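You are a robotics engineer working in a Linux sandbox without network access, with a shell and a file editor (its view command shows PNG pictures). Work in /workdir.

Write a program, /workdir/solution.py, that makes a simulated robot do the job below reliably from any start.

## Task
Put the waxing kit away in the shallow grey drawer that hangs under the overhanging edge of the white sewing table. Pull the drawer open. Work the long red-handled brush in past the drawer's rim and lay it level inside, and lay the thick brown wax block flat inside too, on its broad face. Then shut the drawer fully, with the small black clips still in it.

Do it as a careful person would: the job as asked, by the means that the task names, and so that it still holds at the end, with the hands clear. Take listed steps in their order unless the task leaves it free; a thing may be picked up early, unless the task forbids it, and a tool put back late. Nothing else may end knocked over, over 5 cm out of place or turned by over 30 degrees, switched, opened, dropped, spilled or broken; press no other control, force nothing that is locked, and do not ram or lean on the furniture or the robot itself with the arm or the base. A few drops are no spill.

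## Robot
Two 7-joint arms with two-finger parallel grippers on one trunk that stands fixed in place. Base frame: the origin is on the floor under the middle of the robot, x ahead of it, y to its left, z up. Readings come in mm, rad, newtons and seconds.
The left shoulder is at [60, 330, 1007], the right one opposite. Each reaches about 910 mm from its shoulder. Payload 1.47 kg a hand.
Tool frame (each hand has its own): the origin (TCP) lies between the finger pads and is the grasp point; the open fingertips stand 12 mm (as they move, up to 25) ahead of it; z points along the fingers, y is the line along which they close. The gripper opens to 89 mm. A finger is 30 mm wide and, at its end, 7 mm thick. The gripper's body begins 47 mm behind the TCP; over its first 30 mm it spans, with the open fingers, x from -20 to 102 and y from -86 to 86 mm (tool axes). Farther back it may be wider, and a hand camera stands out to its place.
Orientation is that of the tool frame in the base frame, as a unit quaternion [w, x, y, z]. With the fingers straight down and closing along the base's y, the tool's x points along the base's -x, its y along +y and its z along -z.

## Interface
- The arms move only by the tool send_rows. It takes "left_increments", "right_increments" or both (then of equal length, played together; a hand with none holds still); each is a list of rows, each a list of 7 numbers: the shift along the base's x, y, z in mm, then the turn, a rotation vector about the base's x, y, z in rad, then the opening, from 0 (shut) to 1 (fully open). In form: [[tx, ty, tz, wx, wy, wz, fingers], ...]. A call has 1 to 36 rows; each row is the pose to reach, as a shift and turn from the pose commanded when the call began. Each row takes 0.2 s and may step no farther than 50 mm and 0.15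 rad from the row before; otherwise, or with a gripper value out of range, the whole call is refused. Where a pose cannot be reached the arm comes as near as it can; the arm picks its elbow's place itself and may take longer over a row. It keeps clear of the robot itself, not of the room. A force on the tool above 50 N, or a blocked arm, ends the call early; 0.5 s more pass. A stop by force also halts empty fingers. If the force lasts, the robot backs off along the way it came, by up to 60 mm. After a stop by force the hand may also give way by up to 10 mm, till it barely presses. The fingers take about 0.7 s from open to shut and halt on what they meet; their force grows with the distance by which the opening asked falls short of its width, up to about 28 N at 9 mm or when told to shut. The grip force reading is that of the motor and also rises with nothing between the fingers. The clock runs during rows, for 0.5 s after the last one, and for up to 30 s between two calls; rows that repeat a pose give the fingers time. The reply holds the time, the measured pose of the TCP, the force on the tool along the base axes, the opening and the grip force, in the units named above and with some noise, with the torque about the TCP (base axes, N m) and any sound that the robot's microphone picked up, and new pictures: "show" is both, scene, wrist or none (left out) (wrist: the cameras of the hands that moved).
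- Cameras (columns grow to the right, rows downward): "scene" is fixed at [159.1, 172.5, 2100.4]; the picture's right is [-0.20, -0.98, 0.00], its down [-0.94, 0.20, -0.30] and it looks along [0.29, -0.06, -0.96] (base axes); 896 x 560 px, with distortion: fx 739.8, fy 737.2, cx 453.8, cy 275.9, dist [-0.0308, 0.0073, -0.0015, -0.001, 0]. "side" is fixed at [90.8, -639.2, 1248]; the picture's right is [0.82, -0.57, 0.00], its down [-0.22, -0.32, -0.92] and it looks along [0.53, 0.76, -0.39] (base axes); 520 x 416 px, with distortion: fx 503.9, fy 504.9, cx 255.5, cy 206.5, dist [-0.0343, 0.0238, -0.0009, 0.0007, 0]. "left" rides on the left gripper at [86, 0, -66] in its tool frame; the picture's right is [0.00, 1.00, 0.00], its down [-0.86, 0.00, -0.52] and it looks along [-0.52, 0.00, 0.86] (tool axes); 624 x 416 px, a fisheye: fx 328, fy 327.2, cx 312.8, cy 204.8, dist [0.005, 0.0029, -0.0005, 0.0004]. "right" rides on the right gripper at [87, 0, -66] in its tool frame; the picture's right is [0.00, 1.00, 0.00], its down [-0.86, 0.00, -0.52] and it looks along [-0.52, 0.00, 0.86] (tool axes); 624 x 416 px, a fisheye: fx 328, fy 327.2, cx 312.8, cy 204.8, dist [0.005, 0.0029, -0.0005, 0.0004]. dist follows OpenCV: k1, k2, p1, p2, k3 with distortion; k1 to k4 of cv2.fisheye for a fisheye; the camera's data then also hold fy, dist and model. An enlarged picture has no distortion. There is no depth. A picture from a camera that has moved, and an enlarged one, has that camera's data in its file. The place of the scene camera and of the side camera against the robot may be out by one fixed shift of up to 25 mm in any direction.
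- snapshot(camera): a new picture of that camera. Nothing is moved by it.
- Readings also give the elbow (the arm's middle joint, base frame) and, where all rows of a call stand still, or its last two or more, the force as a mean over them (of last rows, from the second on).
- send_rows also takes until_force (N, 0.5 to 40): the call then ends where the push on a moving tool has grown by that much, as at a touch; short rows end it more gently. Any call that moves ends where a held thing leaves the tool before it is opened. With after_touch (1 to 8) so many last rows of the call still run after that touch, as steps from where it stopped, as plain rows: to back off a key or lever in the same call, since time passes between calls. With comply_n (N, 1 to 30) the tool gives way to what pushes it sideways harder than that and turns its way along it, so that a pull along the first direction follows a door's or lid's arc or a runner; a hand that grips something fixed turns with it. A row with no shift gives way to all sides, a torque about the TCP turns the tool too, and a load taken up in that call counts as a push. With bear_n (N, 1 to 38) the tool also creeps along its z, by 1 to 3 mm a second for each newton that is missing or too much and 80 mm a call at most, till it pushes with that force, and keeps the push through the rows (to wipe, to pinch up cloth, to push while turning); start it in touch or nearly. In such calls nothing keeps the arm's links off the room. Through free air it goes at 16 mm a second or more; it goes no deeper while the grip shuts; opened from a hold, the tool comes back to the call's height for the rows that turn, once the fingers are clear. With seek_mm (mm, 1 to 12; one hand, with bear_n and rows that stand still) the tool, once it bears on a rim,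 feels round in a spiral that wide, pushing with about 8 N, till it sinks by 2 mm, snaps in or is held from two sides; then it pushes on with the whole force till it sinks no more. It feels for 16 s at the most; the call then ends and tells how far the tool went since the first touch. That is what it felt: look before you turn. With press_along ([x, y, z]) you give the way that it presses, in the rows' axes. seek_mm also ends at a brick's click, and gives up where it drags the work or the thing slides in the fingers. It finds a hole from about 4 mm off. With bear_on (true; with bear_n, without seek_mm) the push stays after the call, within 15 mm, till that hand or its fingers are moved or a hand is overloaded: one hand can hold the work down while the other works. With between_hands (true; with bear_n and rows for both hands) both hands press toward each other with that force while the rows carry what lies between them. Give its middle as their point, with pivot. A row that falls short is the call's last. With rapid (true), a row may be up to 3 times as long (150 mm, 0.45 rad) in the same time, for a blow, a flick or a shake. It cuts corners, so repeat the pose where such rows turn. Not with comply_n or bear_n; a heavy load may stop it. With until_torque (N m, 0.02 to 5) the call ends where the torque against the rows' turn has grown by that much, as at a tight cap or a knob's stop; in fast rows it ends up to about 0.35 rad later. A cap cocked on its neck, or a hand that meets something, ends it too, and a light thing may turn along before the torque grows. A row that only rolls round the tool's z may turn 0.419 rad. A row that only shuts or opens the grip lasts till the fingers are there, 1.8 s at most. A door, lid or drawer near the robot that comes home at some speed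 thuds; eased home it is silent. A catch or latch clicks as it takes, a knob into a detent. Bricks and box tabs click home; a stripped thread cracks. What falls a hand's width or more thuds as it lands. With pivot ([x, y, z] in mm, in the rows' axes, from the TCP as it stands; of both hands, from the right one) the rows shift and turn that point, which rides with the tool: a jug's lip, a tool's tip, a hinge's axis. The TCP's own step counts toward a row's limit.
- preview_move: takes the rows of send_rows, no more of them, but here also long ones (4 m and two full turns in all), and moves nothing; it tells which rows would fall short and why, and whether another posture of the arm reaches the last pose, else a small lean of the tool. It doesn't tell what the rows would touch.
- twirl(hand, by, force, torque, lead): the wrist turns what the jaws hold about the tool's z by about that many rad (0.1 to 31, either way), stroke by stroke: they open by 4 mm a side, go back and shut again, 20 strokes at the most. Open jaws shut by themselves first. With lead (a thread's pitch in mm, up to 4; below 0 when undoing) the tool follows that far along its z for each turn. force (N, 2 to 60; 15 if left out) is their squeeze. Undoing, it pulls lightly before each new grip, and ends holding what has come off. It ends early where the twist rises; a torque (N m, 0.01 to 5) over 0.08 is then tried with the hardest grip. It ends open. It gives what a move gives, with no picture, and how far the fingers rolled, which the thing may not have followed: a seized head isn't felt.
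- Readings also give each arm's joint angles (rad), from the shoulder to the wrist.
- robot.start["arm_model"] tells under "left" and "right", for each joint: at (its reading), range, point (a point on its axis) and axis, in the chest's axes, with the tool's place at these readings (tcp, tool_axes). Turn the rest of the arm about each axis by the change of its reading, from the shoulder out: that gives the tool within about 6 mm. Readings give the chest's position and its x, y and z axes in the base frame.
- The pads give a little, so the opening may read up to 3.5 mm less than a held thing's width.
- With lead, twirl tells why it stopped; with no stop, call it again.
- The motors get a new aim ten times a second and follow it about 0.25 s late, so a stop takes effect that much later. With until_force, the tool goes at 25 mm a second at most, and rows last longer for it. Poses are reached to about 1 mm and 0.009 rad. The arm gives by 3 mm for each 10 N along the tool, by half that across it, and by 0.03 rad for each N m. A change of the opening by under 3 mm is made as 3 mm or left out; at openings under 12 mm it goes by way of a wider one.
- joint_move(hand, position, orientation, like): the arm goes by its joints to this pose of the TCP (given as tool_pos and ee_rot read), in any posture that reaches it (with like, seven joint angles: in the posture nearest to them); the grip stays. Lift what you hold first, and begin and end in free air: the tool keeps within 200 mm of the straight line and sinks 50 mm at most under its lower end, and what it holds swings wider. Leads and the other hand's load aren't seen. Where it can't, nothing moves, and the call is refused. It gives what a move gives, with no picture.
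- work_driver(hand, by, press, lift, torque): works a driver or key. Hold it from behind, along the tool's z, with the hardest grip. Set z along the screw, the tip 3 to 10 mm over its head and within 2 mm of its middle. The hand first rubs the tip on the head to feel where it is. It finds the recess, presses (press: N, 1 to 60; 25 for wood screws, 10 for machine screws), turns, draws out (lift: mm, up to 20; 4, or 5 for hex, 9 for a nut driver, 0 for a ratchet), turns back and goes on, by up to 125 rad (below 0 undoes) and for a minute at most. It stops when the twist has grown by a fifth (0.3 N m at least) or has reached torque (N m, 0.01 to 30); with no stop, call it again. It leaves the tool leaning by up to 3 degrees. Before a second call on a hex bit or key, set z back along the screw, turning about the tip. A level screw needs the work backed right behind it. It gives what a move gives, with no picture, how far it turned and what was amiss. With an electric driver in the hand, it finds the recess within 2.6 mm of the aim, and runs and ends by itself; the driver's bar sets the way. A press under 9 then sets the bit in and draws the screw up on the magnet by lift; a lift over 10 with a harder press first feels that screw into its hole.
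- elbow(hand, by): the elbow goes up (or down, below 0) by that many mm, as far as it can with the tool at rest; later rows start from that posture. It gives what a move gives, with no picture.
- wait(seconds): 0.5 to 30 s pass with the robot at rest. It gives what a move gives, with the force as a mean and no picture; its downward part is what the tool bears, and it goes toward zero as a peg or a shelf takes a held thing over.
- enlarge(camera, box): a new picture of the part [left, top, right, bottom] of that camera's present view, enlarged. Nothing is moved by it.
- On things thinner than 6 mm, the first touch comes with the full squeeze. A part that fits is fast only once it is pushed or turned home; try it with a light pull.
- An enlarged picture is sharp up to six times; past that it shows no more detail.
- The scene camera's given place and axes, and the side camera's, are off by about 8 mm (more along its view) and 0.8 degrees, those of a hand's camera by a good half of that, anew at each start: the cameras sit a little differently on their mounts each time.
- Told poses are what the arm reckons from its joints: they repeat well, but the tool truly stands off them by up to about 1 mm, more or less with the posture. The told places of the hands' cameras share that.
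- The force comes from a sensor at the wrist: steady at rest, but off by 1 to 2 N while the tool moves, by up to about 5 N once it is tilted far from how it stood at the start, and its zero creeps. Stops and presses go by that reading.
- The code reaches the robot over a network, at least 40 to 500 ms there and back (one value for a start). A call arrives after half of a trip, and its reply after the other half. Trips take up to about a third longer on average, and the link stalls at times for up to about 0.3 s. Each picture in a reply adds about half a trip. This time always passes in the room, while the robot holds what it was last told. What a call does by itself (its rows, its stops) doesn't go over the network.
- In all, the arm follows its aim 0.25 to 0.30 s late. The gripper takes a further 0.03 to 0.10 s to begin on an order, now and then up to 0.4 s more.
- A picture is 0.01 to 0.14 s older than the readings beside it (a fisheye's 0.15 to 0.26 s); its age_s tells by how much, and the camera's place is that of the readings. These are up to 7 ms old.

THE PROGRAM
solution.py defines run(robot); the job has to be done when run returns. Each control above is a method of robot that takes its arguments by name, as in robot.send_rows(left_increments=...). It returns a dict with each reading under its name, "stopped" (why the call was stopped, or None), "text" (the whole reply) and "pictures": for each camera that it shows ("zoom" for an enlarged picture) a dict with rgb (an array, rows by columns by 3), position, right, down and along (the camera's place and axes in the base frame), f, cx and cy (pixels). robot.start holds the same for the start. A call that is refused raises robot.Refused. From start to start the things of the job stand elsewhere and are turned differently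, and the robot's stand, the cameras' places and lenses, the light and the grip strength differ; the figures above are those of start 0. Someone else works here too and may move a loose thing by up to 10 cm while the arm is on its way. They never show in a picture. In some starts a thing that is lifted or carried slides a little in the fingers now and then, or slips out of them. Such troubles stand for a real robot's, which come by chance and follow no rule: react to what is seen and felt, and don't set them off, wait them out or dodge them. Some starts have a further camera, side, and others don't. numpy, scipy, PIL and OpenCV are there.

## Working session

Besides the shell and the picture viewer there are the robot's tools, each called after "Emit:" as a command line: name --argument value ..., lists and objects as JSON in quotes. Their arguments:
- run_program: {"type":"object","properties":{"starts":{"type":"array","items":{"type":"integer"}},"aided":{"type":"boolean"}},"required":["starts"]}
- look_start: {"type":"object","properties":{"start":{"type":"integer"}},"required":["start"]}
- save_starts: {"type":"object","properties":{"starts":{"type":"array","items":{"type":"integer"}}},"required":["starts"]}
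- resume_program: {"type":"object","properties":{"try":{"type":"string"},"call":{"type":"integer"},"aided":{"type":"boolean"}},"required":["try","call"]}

Start 0 reads:
time_s: 0.0
left_tool_pos: [423.2, 188.5, 1025.6]
left_ee_rot: [0.0, -0.002, 1.0, 0.001]
left_force: [0.0, 0.0, 0.0]
left_ft_torque: [0.0, 0.0, 0.0]
left_gripper_width: 88.8
left_finger_force: 0.0
left_joint angles: [1.372, -0.476, -0.831, 2.162, -0.356, 1.332, -2.447]
left_elbow: [78.2, 437.8, 1284.0]
right_tool_pos: [443.9, -130.2, 1062.2]
right_ee_rot: [0.0, 0.0, 1.0, -0.001]
right_force: [0.0, 0.0, 0.0]
right_ft_torque: [0.0, 0.0, 0.0]
right_gripper_width: 88.8
right_finger_force: 0.1
right_joint angles: [0.997, -0.18, -0.469, 1.939, -0.084, 1.365, -2.59]
right_elbow: [76.8, -348.1, 1303.9]
chest position: [0.0, -0.1, 1007.0]
chest axes: [[1.0, 0.0, 0.0], [0.0, 1.0, 0.0], [0.0, 0.0, 1.0]]
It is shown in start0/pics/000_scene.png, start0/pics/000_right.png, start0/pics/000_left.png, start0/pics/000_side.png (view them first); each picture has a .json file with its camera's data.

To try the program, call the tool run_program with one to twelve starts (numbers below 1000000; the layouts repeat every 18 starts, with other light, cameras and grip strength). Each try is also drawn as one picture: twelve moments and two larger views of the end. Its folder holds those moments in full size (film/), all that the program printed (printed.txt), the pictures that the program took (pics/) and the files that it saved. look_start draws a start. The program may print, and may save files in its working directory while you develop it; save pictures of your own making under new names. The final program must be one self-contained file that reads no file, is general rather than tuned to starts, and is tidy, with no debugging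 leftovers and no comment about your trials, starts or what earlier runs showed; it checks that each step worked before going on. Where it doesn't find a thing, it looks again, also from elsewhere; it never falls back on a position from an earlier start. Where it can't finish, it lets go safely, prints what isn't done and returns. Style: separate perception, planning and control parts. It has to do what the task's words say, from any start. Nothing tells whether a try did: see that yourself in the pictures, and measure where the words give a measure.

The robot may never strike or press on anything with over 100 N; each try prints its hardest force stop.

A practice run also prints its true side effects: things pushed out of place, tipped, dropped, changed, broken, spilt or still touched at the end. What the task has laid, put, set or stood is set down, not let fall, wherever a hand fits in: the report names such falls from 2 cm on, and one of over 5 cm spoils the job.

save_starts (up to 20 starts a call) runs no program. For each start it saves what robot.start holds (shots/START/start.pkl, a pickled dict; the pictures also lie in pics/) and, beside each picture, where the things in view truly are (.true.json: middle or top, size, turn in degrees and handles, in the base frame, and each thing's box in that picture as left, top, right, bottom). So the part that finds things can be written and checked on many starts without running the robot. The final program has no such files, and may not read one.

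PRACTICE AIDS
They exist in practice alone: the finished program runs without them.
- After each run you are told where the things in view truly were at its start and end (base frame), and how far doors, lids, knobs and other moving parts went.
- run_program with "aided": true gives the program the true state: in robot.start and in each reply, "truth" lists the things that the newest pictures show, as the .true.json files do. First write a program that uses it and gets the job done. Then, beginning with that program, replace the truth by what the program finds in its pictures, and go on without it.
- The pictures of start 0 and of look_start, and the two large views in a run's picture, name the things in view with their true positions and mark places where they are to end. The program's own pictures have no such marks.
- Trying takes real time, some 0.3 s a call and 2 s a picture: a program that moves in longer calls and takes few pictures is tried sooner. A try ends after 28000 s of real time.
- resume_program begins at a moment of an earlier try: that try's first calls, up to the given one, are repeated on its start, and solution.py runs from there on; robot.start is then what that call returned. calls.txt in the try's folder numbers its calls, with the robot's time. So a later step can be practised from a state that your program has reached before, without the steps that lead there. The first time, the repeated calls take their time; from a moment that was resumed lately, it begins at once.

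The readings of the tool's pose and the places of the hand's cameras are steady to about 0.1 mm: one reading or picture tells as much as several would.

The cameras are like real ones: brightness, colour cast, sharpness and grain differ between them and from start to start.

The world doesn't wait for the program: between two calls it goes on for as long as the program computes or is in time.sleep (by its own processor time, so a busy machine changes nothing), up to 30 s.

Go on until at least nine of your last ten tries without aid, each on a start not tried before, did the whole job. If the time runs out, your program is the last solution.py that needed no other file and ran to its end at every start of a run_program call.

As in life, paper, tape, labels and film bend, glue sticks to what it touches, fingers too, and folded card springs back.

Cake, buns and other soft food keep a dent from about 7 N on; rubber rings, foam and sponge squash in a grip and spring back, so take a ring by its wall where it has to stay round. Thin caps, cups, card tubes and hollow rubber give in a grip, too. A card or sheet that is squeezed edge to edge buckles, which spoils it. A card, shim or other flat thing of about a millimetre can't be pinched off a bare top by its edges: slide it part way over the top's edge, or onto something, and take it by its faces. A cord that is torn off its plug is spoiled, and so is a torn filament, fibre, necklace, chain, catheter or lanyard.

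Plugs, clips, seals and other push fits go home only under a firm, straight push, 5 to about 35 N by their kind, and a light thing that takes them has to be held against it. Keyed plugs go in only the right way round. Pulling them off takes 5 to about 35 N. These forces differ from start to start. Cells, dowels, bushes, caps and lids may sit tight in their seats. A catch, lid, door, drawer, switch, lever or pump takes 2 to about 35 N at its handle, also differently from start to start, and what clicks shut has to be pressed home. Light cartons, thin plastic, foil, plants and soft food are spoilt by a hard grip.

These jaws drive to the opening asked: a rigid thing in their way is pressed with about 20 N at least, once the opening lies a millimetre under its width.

```bash
cd /workdir; ls -laR . | head -50; cat start0/pics/*.json; nproc; free -g; python3 -c "import cv2,scipy,numpy;print(cv2.__version__,scipy.__version__,numpy.__version__)"
```

```text
.:
total 16
drwxr-xr-x  4 agent agent 4096 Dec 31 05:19 .
drwxr-xr-x 22 root  root  4096 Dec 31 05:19 ..
drwxr-xr-x  2 agent agent 4096 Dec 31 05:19 pics
drwxr-xr-x  3 agent agent 4096 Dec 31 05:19 start0

./pics:
total 8
drwxr-xr-x 2 agent agent 4096 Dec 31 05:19 .
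drwxr-xr-x 4 agent agent 4096 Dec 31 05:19 ..

./start0:
total 12
drwxr-xr-x 3 agent agent 4096 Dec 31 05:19 .
drwxr-xr-x 4 agent agent 4096 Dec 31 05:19 ..
drwxr-xr-x 2 agent agent 4096 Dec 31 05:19 pics

./start0/pics:
total 1732
drwxr-xr-x 2 agent agent   4096 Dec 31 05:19 .
drwxr-xr-x 3 agent agent   4096 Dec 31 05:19 ..
-rw-r--r-- 1 agent agent    263 Jan  1  1970 000_left.json
-rw-r--r-- 1 agent agent 382905 Jan  1  1970 000_left.png
-rw-r--r-- 1 agent agent    271 Jan  1  1970 000_right.json
-rw-r--r-- 1 agent agent 342972 Jan  1  1970 000_right.png
-rw-r--r-- 1 agent agent    276 Jan  1  1970 000_scene.json
-rw-r--r-- 1 agent agent 731814 Jan  1  1970 000_scene.png
-rw-r--r-- 1 agent agent    273 Jan  1  1970 000_side.json
-rw-r--r-- 1 agent agent 284681 Jan  1  1970 000_side.png
{"position": [338.1, 188.1, 1091.9], "right": [-0.0054, 1.0, 0.0012], "down": [0.856, 0.004, 0.517], "along": [0.517, 0.0038, -0.856], "f": 328.0, "cx": 312.8, "cy": 204.8, "fy": 327.2, "dist": [0.005, 0.0029, -0.0005, 0.0004], "model": "fisheye", "age_s": 0.211}{"position": [356.8, -130.2, 1127.1], "right": [-0.0019, 1.0, -0.0016], "down": [0.8556, 0.0024, 0.5176], "along": [0.5176, -0.0004, -0.8556], "f": 328.0, "cx": 312.8, "cy": 204.8, "fy": 327.2, "dist": [0.005, 0.0029, -0.0005, 0.0004], "model": "fisheye", "age_s": 0.183}{"position": [159.1, 172.5, 2100.4], "right": [-0.2045, -0.9789, 0.0], "down": [-0.9351, 0.1953, -0.2956], "along": [0.2893, -0.0604, -0.9553], "f": 739.8, "cx": 453.8, "cy": 275.9, "fy": 737.2, "dist": [-0.0308, 0.0073, -0.0015, -0.001, 0], "model": "radial", "age_s": 0.046}{"position": [90.8, -639.2, 1248.0], "right": [0.8217, -0.57, 0.0], "down": [-0.2197, -0.3168, -0.9227], "along": [0.5259, 0.7581, -0.3855], "f": 503.9, "cx": 255.5, "cy": 206.5, "fy": 504.9,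 "dist": [-0.0343, 0.0238, -0.0009, 0.0007, 0], "model": "radial", "age_s": 0.042}2
               total        used        free      shared  buff/cache   available
Mem:               3           0           3           0           0           3
Swap:              0           0           0
4.12.0 1.16.1 2.3.5
```

View /workdir/start0/pics/000_scene.png

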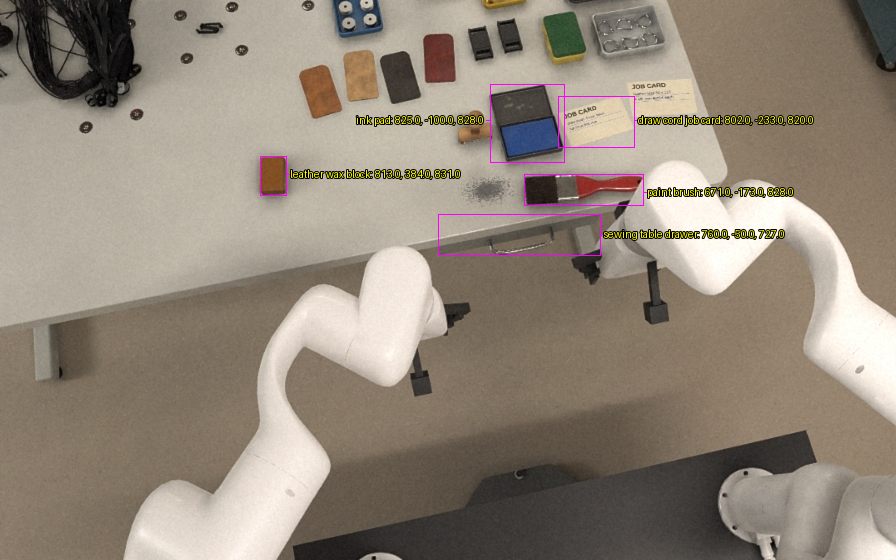

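View /workdir/start0/pics/000_side.png

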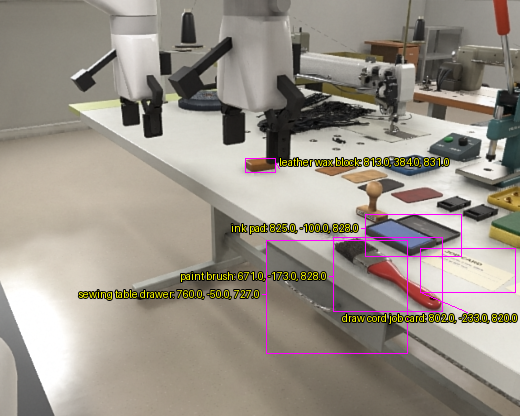

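View /workdir/start0/pics/000_left.png

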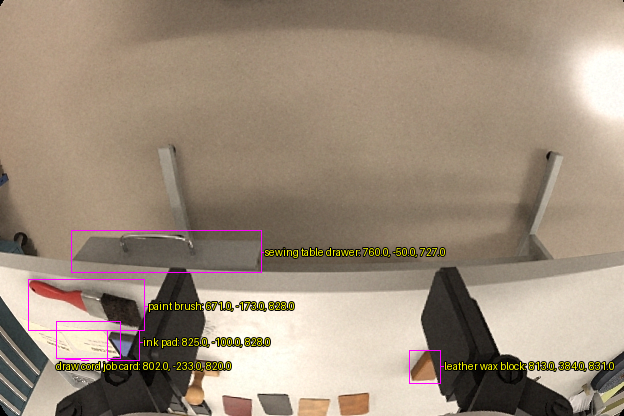

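View /workdir/start0/pics/000_right.png

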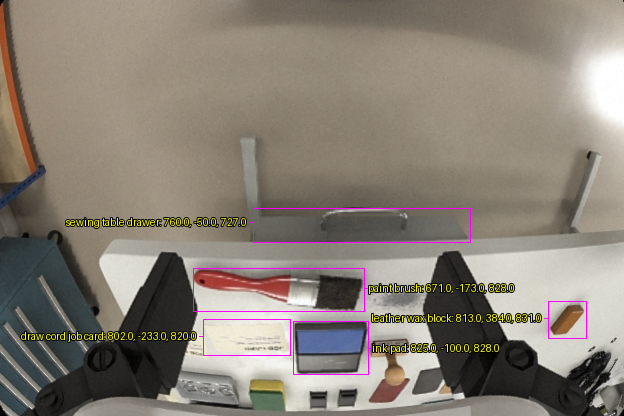

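Emit:
save_starts --starts '[0,1,2,3,4,5,6,7,8,9,10,11,12,13,14,15,16,17]'

```text
shots/0: start.pkl, pics/000_scene.true.json, pics/000_right.true.json, pics/000_left.true.json, pics/000_side.true.json
shots/1: start.pkl, pics/000_scene.true.json, pics/000_right.true.json, pics/000_left.true.json, pics/000_side.true.json
shots/2: start.pkl, pics/000_scene.true.json, pics/000_right.true.json, pics/000_left.true.json, pics/000_side.true.json
shots/3: start.pkl, pics/000_scene.true.json, pics/000_right.true.json, pics/000_left.true.json, pics/000_side.true.json
shots/4: start.pkl, pics/000_scene.true.json, pics/000_right.true.json, pics/000_left.true.json, pics/000_side.true.json
shots/5: start.pkl, pics/000_scene.true.json, pics/000_right.true.json, pics/000_left.true.json, pics/000_side.true.json
shots/6: start.pkl, pics/000_scene.true.json, pics/000_right.true.json, pics/000_left.true.json, pics/000_side.true.json
shots/7: start.pkl, pics/000_scene.true.json, pics/000_right.true.json, pics/000_left.true.json, pics/000_side.true.json
shots/8: start.pkl, pics/000_scene.true.json, pics/000_right.true.json, pics/000_left.true.json, pics/000_side.true.json
shots/9: start.pkl, pics/000_scene.true.json, pics/000_right.true.json, pics/000_left.true.json, pics/000_side.true.json
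shots/10: start.pkl, pics/000_scene.true.json, pics/000_right.true.json, pics/000_left.true.json, pics/000_side.true.json
shots/11: start.pkl, pics/000_scene.true.json, pics/000_right.true.json, pics/000_left.true.json, pics/000_side.true.json
shots/12: start.pkl, pics/000_scene.true.json, pics/000_right.true.json, pics/000_left.true.json, pics/000_side.true.json
shots/13: start.pkl, pics/000_scene.true.json, pics/000_right.true.json, pics/000_left.true.json, pics/000_side.true.json
shots/14: start.pkl, pics/000_scene.true.json, pics/000_right.true.json, pics/000_left.true.json, pics/000_side.true.json
shots/15: start.pkl, pics/000_scene.true.json, pics/000_right.true.json, pics/000_left.true.json, pics/000_side.true.json
shots/16: start.pkl, pics/000_scene.true.json, pics/000_right.true.json, pics/000_left.true.json, pics/000_side.true.json
shots/17: start.pkl, pics/000_scene.true.json, pics/000_right.true.json, pics/000_left.true.json, pics/000_side.true.json
```

```bash
cd /workdir; ls shots/0 shots/0/pics; cat shots/0/pics/000_scene.true.json; echo; cat shots/0/pics/000_right.true.json; python3 -c "
import pickle
s=pickle.load(open('shots/0/start.pkl','rb'))
for k,v in s.items():
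    if k!='pictures': print(repr(k),v)
for k,v in s['pictures'].items(): print(k,{a:(b if a!='rgb' else b.shape) for a,b in v.items()})
"
```

```text
shots/0:
pics
start.pkl

shots/0/pics:
000_left.json
000_left.png
000_left.true.json
000_right.json
000_right.png
000_right.true.json
000_scene.json
000_scene.png
000_scene.true.json
000_side.json
000_side.png
000_side.true.json
{"time_s": 0.0, "things": [{"name": "sewing table drawer", "centre": [760.0, -50.0, 727.0], "handles": [[605.0, -50.0, 740.0]], "moves": "slides", "axis": [-1.0, 0.0, 0.0], "now": 0.0, "shut_open": [0.0, 240.0], "box": [438, 214, 600, 255]}, {"name": "paint brush", "centre": [671.0, -173.0, 828.0], "size": [220.0, 51.0, 17.0], "yaw": 82.0, "tilt": 0, "foot_top_z": [820.0, 837.0], "handles": [[662.0, -237.0, 828.0]], "box": [524, 174, 643, 205]}, {"name": "leather wax block", "centre": [813.0, 384.0, 831.0], "size": [70.0, 45.0, 22.0], "yaw": 171.0, "tilt": 0, "foot_top_z": [820.0, 842.0], "box": [260, 156, 286, 195]}, {"name": "ink pad", "centre": [825.0, -100.0, 828.0], "size": [110.0, 144.0, 16.0], "yaw": -90.0, "tilt": 0, "foot_top_z": [820.0, 836.0], "box": [490, 84, 564, 162]}, {"name": "draw cord job card", "centre": [802.0, -233.0, 820.0], "size": [127.0, 76.0, 0.0], "yaw": -84.0, "tilt": 0, "foot_top_z": [820.0, 820.0], "box": [558, 96, 634, 147]}]}
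{"time_s": 0.0, "things": [{"name": "sewing table drawer", "centre": [760.0, -50.0, 727.0], "handles": [[605.0, -50.0, 740.0]], "moves": "slides", "axis": [-1.0, 0.0, 0.0], "now": 0.0, "shut_open": [0.0, 240.0], "box": [253, 208, 470, 242]}, {"name": "paint brush", "centre": [671.0, -173.0, 828.0], "size": [220.0, 51.0, 17.0], "yaw": 82.0, "tilt": 0, "foot_top_z": [820.0, 837.0], "handles": [[662.0, -237.0, 828.0]], "box": [193, 268, 364, 311]}, {"name": "leather wax block", "centre": [813.0, 384.0, 831.0], "size": [70.0, 45.0, 22.0], "yaw": 171.0, "tilt": 0, "foot_top_z": [820.0, 842.0], "box": [548, 301, 586, 338]}, {"name": "ink pad", "centre": [825.0, -100.0, 828.0], "size": [110.0, 144.0, 16.0], "yaw": -90.0, "tilt": 0, "foot_top_z": [820.0, 836.0], "box": [293, 321, 368, 374]}, {"name": "draw cord job card", "centre": [802.0, -233.0, 820.0], "size": [127.0, 76.0, 0.0], "yaw": -84.0, "tilt": 0, "foot_top_z": [820.0, 820.0], "box": [203, 319, 290, 355]}]}'stopped' None
'text' time_s: 0.0
left_tool_pos: [423.2, 188.5, 1025.6]
left_ee_rot: [0.0, -0.002, 1.0, 0.001]
left_force: [0.0, 0.0, 0.0]
left_ft_torque: [0.0, 0.0, 0.0]
left_gripper_width: 88.8
left_finger_force: 0.0
left_joint angles: [1.372, -0.476, -0.831, 2.162, -0.356, 1.332, -2.447]
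left_elbow: [78.2, 437.8, 1284.0]
right_tool_pos: [443.9, -130.2, 1062.2]
right_ee_rot: [0.0, 0.0, 1.0, -0.001]
right_force: [0.0, 0.0, 0.0]
right_ft_torque: [0.0, 0.0, 0.0]
right_gripper_width: 88.8
right_finger_force: 0.1
right_joint angles: [0.997, -0.18, -0.469, 1.939, -0.084, 1.365, -2.59]
right_elbow: [76.8, -348.1, 1303.9]
chest position: [0.0, -0.1, 1007.0]
chest axes: [[1.0, 0.0, 0.0], [0.0, 1.0, 0.0], [0.0, 0.0, 1.0]]
'time_s' 0.0
'left_tool_pos' [423.2, 188.5, 1025.6]
'left_ee_rot' [0.0, -0.002, 1.0, 0.001]
'left_force' [0.0, 0.0, 0.0]
'left_ft_torque' [0.0, 0.0, 0.0]
'left_gripper_width' 88.8
'left_finger_force' 0.0
'left_joint angles' [1.372, -0.476, -0.831, 2.162, -0.356, 1.332, -2.447]
'left_elbow' [78.2, 437.8, 1284.0]
'right_tool_pos' [443.9, -130.2, 1062.2]
'right_ee_rot' [0.0, 0.0, 1.0, -0.001]
'right_force' [0.0, 0.0, 0.0]
'right_ft_torque' [0.0, 0.0, 0.0]
'right_gripper_width' 88.8
'right_finger_force' 0.1
'right_joint angles' [0.997, -0.18, -0.469, 1.939, -0.084, 1.365, -2.59]
'right_elbow' [76.8, -348.1, 1303.9]
'chest position' [0.0, -0.1, 1007.0]
'chest axes' [[1.0, 0.0, 0.0], [0.0, 1.0, 0.0], [0.0, 0.0, 1.0]]
'arm_model' {'left': {'at': [1.3727, -0.4763, -0.8299, 2.16229, -0.35657, 1.33134, -2.44713], 'range': [[-3.05433, 3.05433], [-2.02458, 2.05949], [-3.05433, 3.05433], [-0.05236, 3.15905], [-3.05433, 3.05433], [-1.65806, 3.10669], [-3.05433, 3.05433]], 'point': [[60.0, 330.0, 0.0], [60.0, 330.0, 0.0], [33.6, 461.7, 260.4], [77.7, 438.5, 276.6], [364.8, 236.5, 265.5], [364.8, 236.5, 265.5], [423.3, 188.3, 168.4]], 'axis': [[0.0, 0.0, -1.0], [0.9804, 0.1969, 0.0], [0.0903, -0.4496, -0.8887], [0.5327, 0.7758, -0.3384], [-0.7489, 0.6183, 0.2385], [0.6368, 0.771, 0.0007], [0.0006, -0.0014, 1.0]], 'slides': [False, False, False, False, False, False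, False], 'tcp': [423.2, 188.5, 18.6], 'tool_axes': [[-1.0, -0.0041, 0.0006], [-0.0041, 1.0, 0.0014], [-0.0006, 0.0014, -1.0]]}, 'right': {'at': [0.99676, -0.17925, -0.46897, 1.93854, -0.0836, 1.3645, -2.59094], 'range': [[-3.05433, 3.05433], [-2.02458, 2.05949], [-3.05433, 3.05433], [-0.05236, 3.15905], [-3.05433, 3.05433], [-1.65806, 3.10669], [-3.05433, 3.05433]], 'point': [[60.0, -330.0, 0.0], [60.0, -330.0, 0.0], [31.6, -373.8, 288.3], [76.6, -348.0, 296.7], [379.0, -169.6, 301.9], [379.0, -169.6, 301.9], [443.8, -129.9, 204.9]], 'axis': [[0.0, 0.0, 1.0], [-0.8397, 0.543, 0.0], [-0.0968, -0.1497, 0.984], [-0.5076, 0.8578, 0.0806], [0.8337, 0.5126, -0.2054], [-0.5239, 0.8518, -0.0012], [0.0002, -0.0013, -1.0]], 'slides': [False, False, False, False, False, False, False], 'tcp': [443.8, -130.1, 55.1], 'tool_axes': [[-1.0, -0.0008, -0.0002], [-0.0008, 1.0, -0.0013], [0.0002, -0.0013, -1.0]]}}
scene {'position': array([ 159.1,  172.5, 2100.4]), 'right': array([-0.2045, -0.9789,  0.    ]), 'down': array([-0.9351,  0.1953, -0.2956]), 'along': array([ 0.2893, -0.0604, -0.9553]), 'f': 739.8, 'cx': 453.8, 'cy': 275.9, 'fy': 737.2, 'dist': array([-0.0308,  0.0073, -0.0015, -0.001 ,  0.    ]), 'model': 'radial', 'age_s': 0.046, 'rgb': (560, 896, 3)}
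right {'position': array([ 356.8, -130.2, 1127.1]), 'right': array([-0.0019,  1.    , -0.0016]), 'down': array([0.8556, 0.0024, 0.5176]), 'along': array([ 5.176e-01, -4.000e-04, -8.556e-01]), 'f': 328.0, 'cx': 312.8, 'cy': 204.8, 'fy': 327.2, 'dist': array([ 0.005 ,  0.0029, -0.0005,  0.0004]), 'model': 'fisheye', 'age_s': 0.183, 'rgb': (416, 624, 3)}
left {'position': array([ 338.1,  188.1, 1091.9]), 'right': array([-0.0054,  1.    ,  0.0012]), 'down': array([0.856, 0.004, 0.517]), 'along': array([ 0.517 ,  0.0038, -0.856 ]), 'f': 328.0, 'cx': 312.8, 'cy': 204.8, 'fy': 327.2, 'dist': array([ 0.005 ,  0.0029, -0.0005,  0.0004]), 'model': 'fisheye', 'age_s': 0.211, 'rgb': (416, 624, 3)}
side {'position': array([  90.8, -639.2, 1248. ]), 'right': array([ 0.8217, -0.57  ,  0.    ]), 'down': array([-0.2197, -0.3168, -0.9227]), 'along': array([ 0.5259,  0.7581, -0.3855]), 'f': 503.9, 'cx': 255.5, 'cy': 206.5, 'fy': 504.9, 'dist': array([-0.0343,  0.0238, -0.0009,  0.0007,  0.    ]), 'model': 'radial', 'age_s': 0.042, 'rgb': (416, 520, 3)}
```

```bash
cd /workdir; cat > tools_list.py <<'E'
import pickle,json,glob,sys
for i in map(int,sys.argv[1:]):
    s=pickle.load(open(f'shots/{i}/start.pkl','rb'))
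    T={}
    for f in glob.glob(f'shots/{i}/pics/*.true.json'):
        for t in json.load(open(f))['things']: T[t['name']]=t
    print(i,'L',s['left_tool_pos'],'R',s['right_tool_pos'],s['chest position'],'scene',s['pictures']['scene']['position'],s['pictures']['scene']['rgb'].shape, s['pictures']['left']['rgb'].shape,s['pictures']['left'].get('model'),s['pictures']['left']['f'])
    for n,t in T.items():
        print('    ',{k:v for k,v in t.items() if k not in('box','moves','tilt','now')}.values())
E
python3 tools_list.py $(seq 0 17) | sed 's/dict_values//'
python3 -c "
import pickle,numpy as np,cv2
for k in range(3):
    ims=[pickle.load(open(f'shots/{i}/start.pkl','rb'))['pictures']['scene']['rgb'] for i in range(6*k,6*k+6)]
    ims=[cv2.resize(a,(896,560)) for a in ims]
    m=np.vstack([np.hstack(ims[2*j:2*j+2]) for j in range(3)])
    cv2.imwrite(f'pics/m{k}.png',m[...,::-1])
"
```

```text
0 L [423.2, 188.5, 1025.6] R [443.9, -130.2, 1062.2] [0.0, -0.1, 1007.0] scene [ 159.1  172.5 2100.4] (560, 896, 3) (416, 624, 3) fisheye 328.0
     (['sewing table drawer', [760.0, -50.0, 727.0], [[605.0, -50.0, 740.0]], [-1.0, 0.0, 0.0], [0.0, 240.0]])
     (['paint brush', [671.0, -173.0, 828.0], [220.0, 51.0, 17.0], 82.0, [820.0, 837.0], [[662.0, -237.0, 828.0]]])
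     (['leather wax block', [813.0, 384.0, 831.0], [70.0, 45.0, 22.0], 171.0, [820.0, 842.0]])
     (['ink pad', [825.0, -100.0, 828.0], [110.0, 144.0, 16.0], -90.0, [820.0, 836.0]])
     (['draw cord job card', [802.0, -233.0, 820.0], [127.0, 76.0, 0.0], -84.0, [820.0, 820.0]])
1 L [385.9, 68.4, 1113.5] R [405.0, -223.4, 1089.3] [0.0, 0.1, 1007.0] scene [ 460.7 -746.1 1471.3] (560, 896, 3) (416, 624, 3) fisheye 328.0
     (['sewing table drawer', [760.0, -100.0, 727.0], [[605.0, -100.0, 740.0]], [-1.0, 0.0, 0.0], [0.0, 240.0]])
     (['paint brush', [664.0, -222.0, 828.0], [220.0, 51.0, 17.0], -86.0, [820.0, 837.0], [[660.0, -158.0, 828.0]]])
     (['leather wax block', [683.0, 51.0, 831.0], [70.0, 45.0, 22.0], -29.0, [820.0, 842.0]])
2 L [447.1, 119.4, 1052.8] R [417.3, -200.8, 1064.9] [0.0, -0.2, 1007.1] scene [ 289.2 -672.5 1487.7] (560, 896, 3) (416, 624, 3) fisheye 328.0
     (['sewing table drawer', [710.0, -50.0, 727.0], [[555.0, -50.0, 740.0]], [-1.0, 0.0, 0.0], [0.0, 240.0]])
     (['paint brush', [709.0, -300.0, 829.0], [220.0, 51.0, 17.0], 4.0, [820.0, 838.0], [[645.0, -305.0, 828.0]]])
     (['leather wax block', [705.0, 260.0, 831.0], [70.0, 45.0, 22.0], -8.0, [820.0, 842.0]])
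     (['rubber stamp', [770.0, 0.0, 859.0], [62.0, 32.0, 78.0], -90.0, [820.0, 898.0]])
     (['draw cord job card', [752.0, -233.0, 820.0], [127.0, 76.0, 0.0], -84.0, [820.0, 820.0]])
     (['ink pad', [775.0, -100.0, 828.0], [110.0, 144.0, 16.0], -90.0, [820.0, 836.0]])
3 L [449.8, 109.1, 1037.5] R [427.8, -175.9, 1041.0] [-0.1, -0.0, 1006.9] scene [ 496.4 -736.1 1463.7] (560, 896, 3) (416, 624, 3) fisheye 328.0
     (['sewing table drawer', [760.0, -50.0, 727.0], [[605.0, -50.0, 740.0]], [-1.0, 0.0, 0.0], [0.0, 240.0]])
     (['paint brush', [667.0, -316.0, 828.0], [220.0, 51.0, 17.0], -83.0, [820.0, 837.0], [[659.0, -252.0, 828.0]]])
     (['leather wax block', [683.0, 156.0, 831.0], [70.0, 45.0, 22.0], 59.0, [820.0, 842.0]])
     (['rubber stamp', [820.0, 0.0, 859.0], [62.0, 32.0, 78.0], -90.0, [820.0, 898.0]])
     (['draw cord job card', [802.0, -233.0, 820.0], [127.0, 76.0, 0.0], -84.0, [820.0, 820.0]])
     (['ink pad', [825.0, -100.0, 828.0], [110.0, 144.0, 16.0], -90.0, [820.0, 836.0]])
4 L [431.2, 167.9, 1072.0] R [423.4, -186.2, 1079.2] [-0.1, -0.1, 1007.1] scene [  368.8 -1119.7  1574.8] (560, 896, 3) (416, 624, 3) fisheye 328.0
     (['sewing table drawer', [710.0, -50.0, 727.0], [[555.0, -50.0, 740.0]], [-1.0, 0.0, 0.0], [0.0, 240.0]])
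     (['paint brush', [709.0, -304.0, 828.0], [220.0, 51.0, 17.0], -50.0, [820.0, 837.0], [[667.0, -255.0, 828.0]]])
     (['leather wax block', [618.0, 121.0, 831.0], [70.0, 45.0, 22.0], -81.0, [820.0, 842.0]])
     (['draw cord job card', [752.0, -233.0, 820.0], [127.0, 76.0, 0.0], -84.0, [820.0, 820.0]])
     (['ink pad', [775.0, -100.0, 828.0], [110.0, 144.0, 16.0], -90.0, [820.0, 836.0]])
     (['rubber stamp', [770.0, 0.0, 859.0], [62.0, 32.0, 78.0], -90.0, [820.0, 898.0]])
5 L [357.9, 158.4, 1107.4] R [430.0, -172.3, 1074.0] [-0.0, -0.1, 1007.0] scene [ 400.5 -729.7 1428. ] (560, 896, 3) (416, 624, 3) fisheye 328.0
     (['sewing table drawer', [760.0, -50.0, 727.0], [[605.0, -50.0, 740.0]], [-1.0, 0.0, 0.0], [0.0, 240.0]])
     (['paint brush', [684.0, -219.0, 828.0], [220.0, 51.0, 17.0], -89.0, [820.0, 837.0], [[683.0, -155.0, 828.0]]])
     (['leather wax block', [778.0, 123.0, 831.0], [70.0, 45.0, 22.0], -121.0, [820.0, 842.0]])
6 L [448.9, 112.0, 1029.3] R [392.7, -244.7, 1090.2] [-0.2, -0.0, 1006.9] scene [ 492.6 -697.4 1571.4] (560, 896, 3) (416, 624, 3) fisheye 328.0
     (['sewing table drawer', [660.0, -100.0, 727.0], [[505.0, -100.0, 740.0]], [-1.0, 0.0, 0.0], [0.0, 240.0]])
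     (['paint brush', [616.0, -391.0, 828.0], [220.0, 51.0, 17.0], 76.0, [820.0, 837.0], [[601.0, -454.0, 828.0]]])
     (['leather wax block', [627.0, 210.0, 831.0], [70.0, 45.0, 22.0], -20.0, [820.0, 842.0]])
     (['rubber stamp', [720.0, -50.0, 859.0], [62.0, 32.0, 78.0], -90.0, [820.0, 898.0]])
     (['draw cord job card', [702.0, -283.0, 820.0], [127.0, 76.0, 0.0], -84.0, [820.0, 820.0]])
     (['ink pad', [725.0, -150.0, 828.0], [110.0, 144.0, 16.0], -90.0, [820.0, 836.0]])
7 L [433.0, 164.6, 1036.6] R [421.9, -190.8, 1069.6] [-0.0, 0.1, 1007.0] scene [ 468.  -799.  1354.4] (560, 896, 3) (416, 624, 3) fisheye 328.0
     (['sewing table drawer', [710.0, -100.0, 727.0], [[555.0, -100.0, 740.0]], [-1.0, 0.0, 0.0], [0.0, 240.0]])
     (['paint brush', [639.0, -178.0, 828.0], [220.0, 51.0, 17.0], -99.0, [820.0, 837.0], [[648.0, -114.0, 828.0]]])
     (['leather wax block', [705.0, 131.0, 831.0], [70.0, 45.0, 22.0], 148.0, [820.0, 842.0]])
     (['ink pad', [775.0, -150.0, 828.0], [110.0, 144.0, 16.0], -90.0, [820.0, 836.0]])
     (['draw cord job card', [752.0, -283.0, 820.0], [127.0, 76.0, 0.0], -84.0, [820.0, 820.0]])
     (['rubber stamp', [770.0, -50.0, 859.0], [62.0, 32.0, 78.0], -90.0, [820.0, 898.0]])
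8 L [460.0, 272.4, 1023.5] R [357.3, -161.2, 1090.1] [-0.0, 0.0, 1007.0] scene [ 198.6 -540.8 1477.3] (560, 896, 3) (416, 624, 3) fisheye 328.0
     (['sewing table drawer', [760.0, 0.0, 727.0], [[605.0, 0.0, 740.0]], [-1.0, 0.0, 0.0], [0.0, 240.0]])
     (['paint brush', [679.0, -170.0, 828.0], [220.0, 51.0, 17.0], 76.0, [820.0, 837.0], [[663.0, -232.0, 828.0]]])
     (['leather wax block', [832.0, 232.0, 831.0], [70.0, 45.0, 22.0], -161.0, [820.0, 842.0]])
9 L [438.5, 149.3, 1024.1] R [368.7, -132.5, 1089.3] [0.1, 0.3, 1007.0] scene [ 910.7 -568.5 1901.4] (560, 896, 3) (416, 624, 3) fisheye 328.0
     (['sewing table drawer', [710.0, -50.0, 727.0], [[555.0, -50.0, 740.0]], [-1.0, 0.0, 0.0], [0.0, 240.0]])
     (['paint brush', [650.0, -151.0, 828.0], [220.0, 51.0, 17.0], 90.0, [820.0, 837.0], [[650.0, -215.0, 828.0]]])
     (['leather wax block', [659.0, 192.0, 831.0], [70.0, 45.0, 22.0], -141.0, [820.0, 842.0]])
     (['rubber stamp', [770.0, 0.0, 859.0], [62.0, 32.0, 78.0], -90.0, [820.0, 898.0]])
10 L [382.5, 261.1, 1110.7] R [453.6, -90.1, 1021.4] [0.0, -0.2, 1007.1] scene [ 531.9 1031.7 1707.2] (560, 896, 3) (416, 624, 3) fisheye 328.0
     (['sewing table drawer', [660.0, 100.0, 727.0], [[505.0, 100.0, 740.0]], [-1.0, 0.0, 0.0], [0.0, 240.0]])
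     (['paint brush', [594.0, -212.0, 828.0], [220.0, 51.0, 17.0], 89.0, [820.0, 837.0], [[593.0, -276.0, 828.0]]])
     (['leather wax block', [766.0, 399.0, 831.0], [70.0, 45.0, 22.0], -91.0, [820.0, 842.0]])
     (['draw cord job card', [702.0, -83.0, 820.0], [127.0, 76.0, 0.0], -84.0, [820.0, 820.0]])
     (['ink pad', [725.0, 50.0, 828.0], [110.0, 144.0, 16.0], -90.0, [820.0, 836.0]])
     (['leather tab job card', [725.0, -222.0, 820.0], [127.0, 76.0, 0.0], -98.0, [820.0, 820.0]])
     (['rubber stamp', [720.0, 150.0, 859.0], [62.0, 32.0, 78.0], -90.0, [820.0, 898.0]])
11 L [446.2, 124.8, 1046.4] R [555.5, -347.0, 1026.1] [0.2, -0.1, 1007.2] scene [ 173.4  880.8 1632.2] (560, 896, 3) (416, 624, 3) fisheye 328.0
     (['sewing table drawer', [760.0, -100.0, 727.0], [[605.0, -100.0, 740.0]], [-1.0, 0.0, 0.0], [0.0, 240.0]])
     (['paint brush', [679.0, -259.0, 828.0], [220.0, 51.0, 17.0], 73.0, [820.0, 837.0], [[660.0, -321.0, 828.0]]])
     (['leather wax block', [715.0, 254.0, 831.0], [70.0, 45.0, 22.0], -125.0, [820.0, 842.0]])
     (['draw cord job card', [802.0, -283.0, 820.0], [127.0, 76.0, 0.0], -84.0, [820.0, 820.0]])
     (['leather tab job card', [825.0, -422.0, 820.0], [127.0, 76.0, 0.0], -98.0, [820.0, 820.0]])
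     (['ink pad', [825.0, -150.0, 828.0], [110.0, 144.0, 16.0], -90.0, [820.0, 836.0]])
     (['rubber stamp', [820.0, -50.0, 859.0], [62.0, 32.0, 78.0], -90.0, [820.0, 898.0]])
     (['steel dee ring', [951.0, -395.0, 826.0], [36.0, 29.0, 6.0], 80.0, [823.0, 829.0]])
12 L [413.3, 208.1, 1070.6] R [347.0, -181.3, 1123.7] [-0.1, 0.1, 1007.0] scene [ 267.9 -641.1 1494.5] (560, 896, 3) (416, 624, 3) fisheye 328.0
     (['sewing table drawer', [710.0, 0.0, 727.0], [[555.0, 0.0, 740.0]], [-1.0, 0.0, 0.0], [0.0, 240.0]])
     (['paint brush', [639.0, -288.0, 828.0], [220.0, 51.0, 17.0], 58.0, [820.0, 837.0], [[605.0, -342.0, 828.0]]])
     (['leather wax block', [648.0, 149.0, 831.0], [70.0, 45.0, 22.0], 100.0, [820.0, 842.0]])
     (['rubber stamp', [770.0, 50.0, 859.0], [62.0, 32.0, 78.0], -90.0, [820.0, 898.0]])
13 L [371.7, 124.1, 1106.6] R [393.6, -242.9, 1080.4] [0.1, 0.1, 1007.0] scene [ 281.3 -904.9 1796.9] (560, 896, 3) (416, 624, 3) fisheye 328.0
     (['sewing table drawer', [710.0, -150.0, 727.0], [[555.0, -150.0, 740.0]], [-1.0, 0.0, 0.0], [0.0, 240.0]])
     (['paint brush', [625.0, -322.0, 828.0], [220.0, 51.0, 17.0], -69.0, [820.0, 837.0], [[602.0, -262.0, 828.0]]])
     (['leather wax block', [778.0, 248.0, 831.0], [70.0, 45.0, 22.0], 9.0, [820.0, 842.0]])
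     (['ink pad', [775.0, -200.0, 828.0], [110.0, 144.0, 16.0], -90.0, [820.0, 836.0]])
14 L [437.6, 151.1, 1048.3] R [566.0, -325.4, 1025.2] [0.2, 0.1, 1007.1] scene [ 495.2  608.5 1332.6] (560, 896, 3) (416, 624, 3) fisheye 328.0
     (['sewing table drawer', [710.0, -50.0, 727.0], [[555.0, -50.0, 740.0]], [-1.0, 0.0, 0.0], [0.0, 240.0]])
     (['paint brush', [656.0, -342.0, 828.0], [220.0, 51.0, 17.0], 77.0, [820.0, 837.0], [[642.0, -405.0, 828.0]]])
     (['leather wax block', [744.0, 184.0, 831.0], [70.0, 45.0, 22.0], -71.0, [820.0, 842.0]])
     (['draw cord job card', [752.0, -233.0, 820.0], [127.0, 76.0, 0.0], -84.0, [820.0, 820.0]])
     (['leather tab job card', [775.0, -372.0, 820.0], [127.0, 76.0, 0.0], -98.0, [820.0, 820.0]])
     (['ink pad', [775.0, -100.0, 828.0], [110.0, 144.0, 16.0], -90.0, [820.0, 836.0]])
     (['steel dee ring', [944.0, -386.0, 826.0], [36.0, 29.0, 6.0], 110.0, [823.0, 829.0]])
     (['dee ring tray', [925.0, -345.0, 831.0], [130.0, 95.0, 22.0], -90.0, [820.0, 842.0]])
     (['rubber stamp', [770.0, 0.0, 859.0], [62.0, 32.0, 78.0], -90.0, [820.0, 898.0]])
     (['sponge', [935.0, -215.0, 836.0], [[980.0, -245.0, 849.0], [980.0, -185.0, 823.0], [890.0, -185.0, 823.0], [890.0, -245.0, 823.0]], 852.0])
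15 L [428.9, 172.9, 1019.1] R [365.6, -140.2, 1125.8] [-0.0, 0.0, 1006.8] scene [ 581.1 -597.5 1538.1] (560, 896, 3) (416, 624, 3) fisheye 328.0
     (['sewing table drawer', [710.0, -50.0, 727.0], [[555.0, -50.0, 740.0]], [-1.0, 0.0, 0.0], [0.0, 240.0]])
     (['paint brush', [642.0, -106.0, 828.0], [220.0, 51.0, 17.0], -79.0, [820.0, 837.0], [[629.0, -43.0, 828.0]]])
     (['leather wax block', [708.0, 156.0, 831.0], [70.0, 45.0, 22.0], -83.0, [820.0, 842.0]])
     (['rubber stamp', [770.0, 0.0, 859.0], [62.0, 32.0, 78.0], -90.0, [820.0, 898.0]])
16 L [416.0, 203.0, 1054.2] R [367.4, -135.3, 1110.8] [-0.1, 0.1, 1007.0] scene [ 104.7 -685.1 1449.1] (560, 896, 3) (416, 624, 3) fisheye 328.0
     (['sewing table drawer', [560.0, 0.0, 727.0], [[405.0, 0.0, 740.0]], [-1.0, 0.0, 0.0], [0.0, 240.0]])
     (['paint brush', [508.0, -275.0, 828.0], [220.0, 51.0, 17.0], -112.0, [820.0, 837.0], [[532.0, -215.0, 828.0]]])
     (['leather wax block', [669.0, 315.0, 831.0], [70.0, 45.0, 22.0], -138.0, [820.0, 842.0]])
     (['rubber stamp', [620.0, 50.0, 859.0], [62.0, 32.0, 78.0], -90.0, [820.0, 898.0]])
     (['draw cord job card', [602.0, -183.0, 820.0], [127.0, 76.0, 0.0], -84.0, [820.0, 820.0]])
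     (['ink pad', [625.0, -50.0, 828.0], [110.0, 144.0, 16.0], -90.0, [820.0, 836.0]])
     (['leather tab', [796.0, 239.0, 821.0], [60.0, 110.0, 3.0], -94.0, [820.0, 823.0]])
     (['leather tab job card', [625.0, -322.0, 820.0], [127.0, 76.0, 0.0], -98.0, [820.0, 820.0]])
17 L [385.2, 255.7, 1099.8] R [370.9, -125.8, 1092.8] [0.1, -0.0, 1006.8] scene [ 312.3 -541.3 1526.6] (560, 896, 3) (416, 624, 3) fisheye 328.0
     (['sewing table drawer', [660.0, 0.0, 727.0], [[505.0, 0.0, 740.0]], [-1.0, 0.0, 0.0], [0.0, 240.0]])
     (['paint brush', [579.0, -49.0, 828.0], [220.0, 51.0, 17.0], 99.0, [820.0, 837.0], [[589.0, -113.0, 828.0]]])
     (['leather wax block', [569.0, 281.0, 831.0], [70.0, 45.0, 22.0], -169.0, [820.0, 842.0]])
     (['draw cord job card', [702.0, -183.0, 820.0], [127.0, 76.0, 0.0], -84.0, [820.0, 820.0]])
     (['ink pad', [725.0, -50.0, 828.0], [110.0, 144.0, 16.0], -90.0, [820.0, 836.0]])
```

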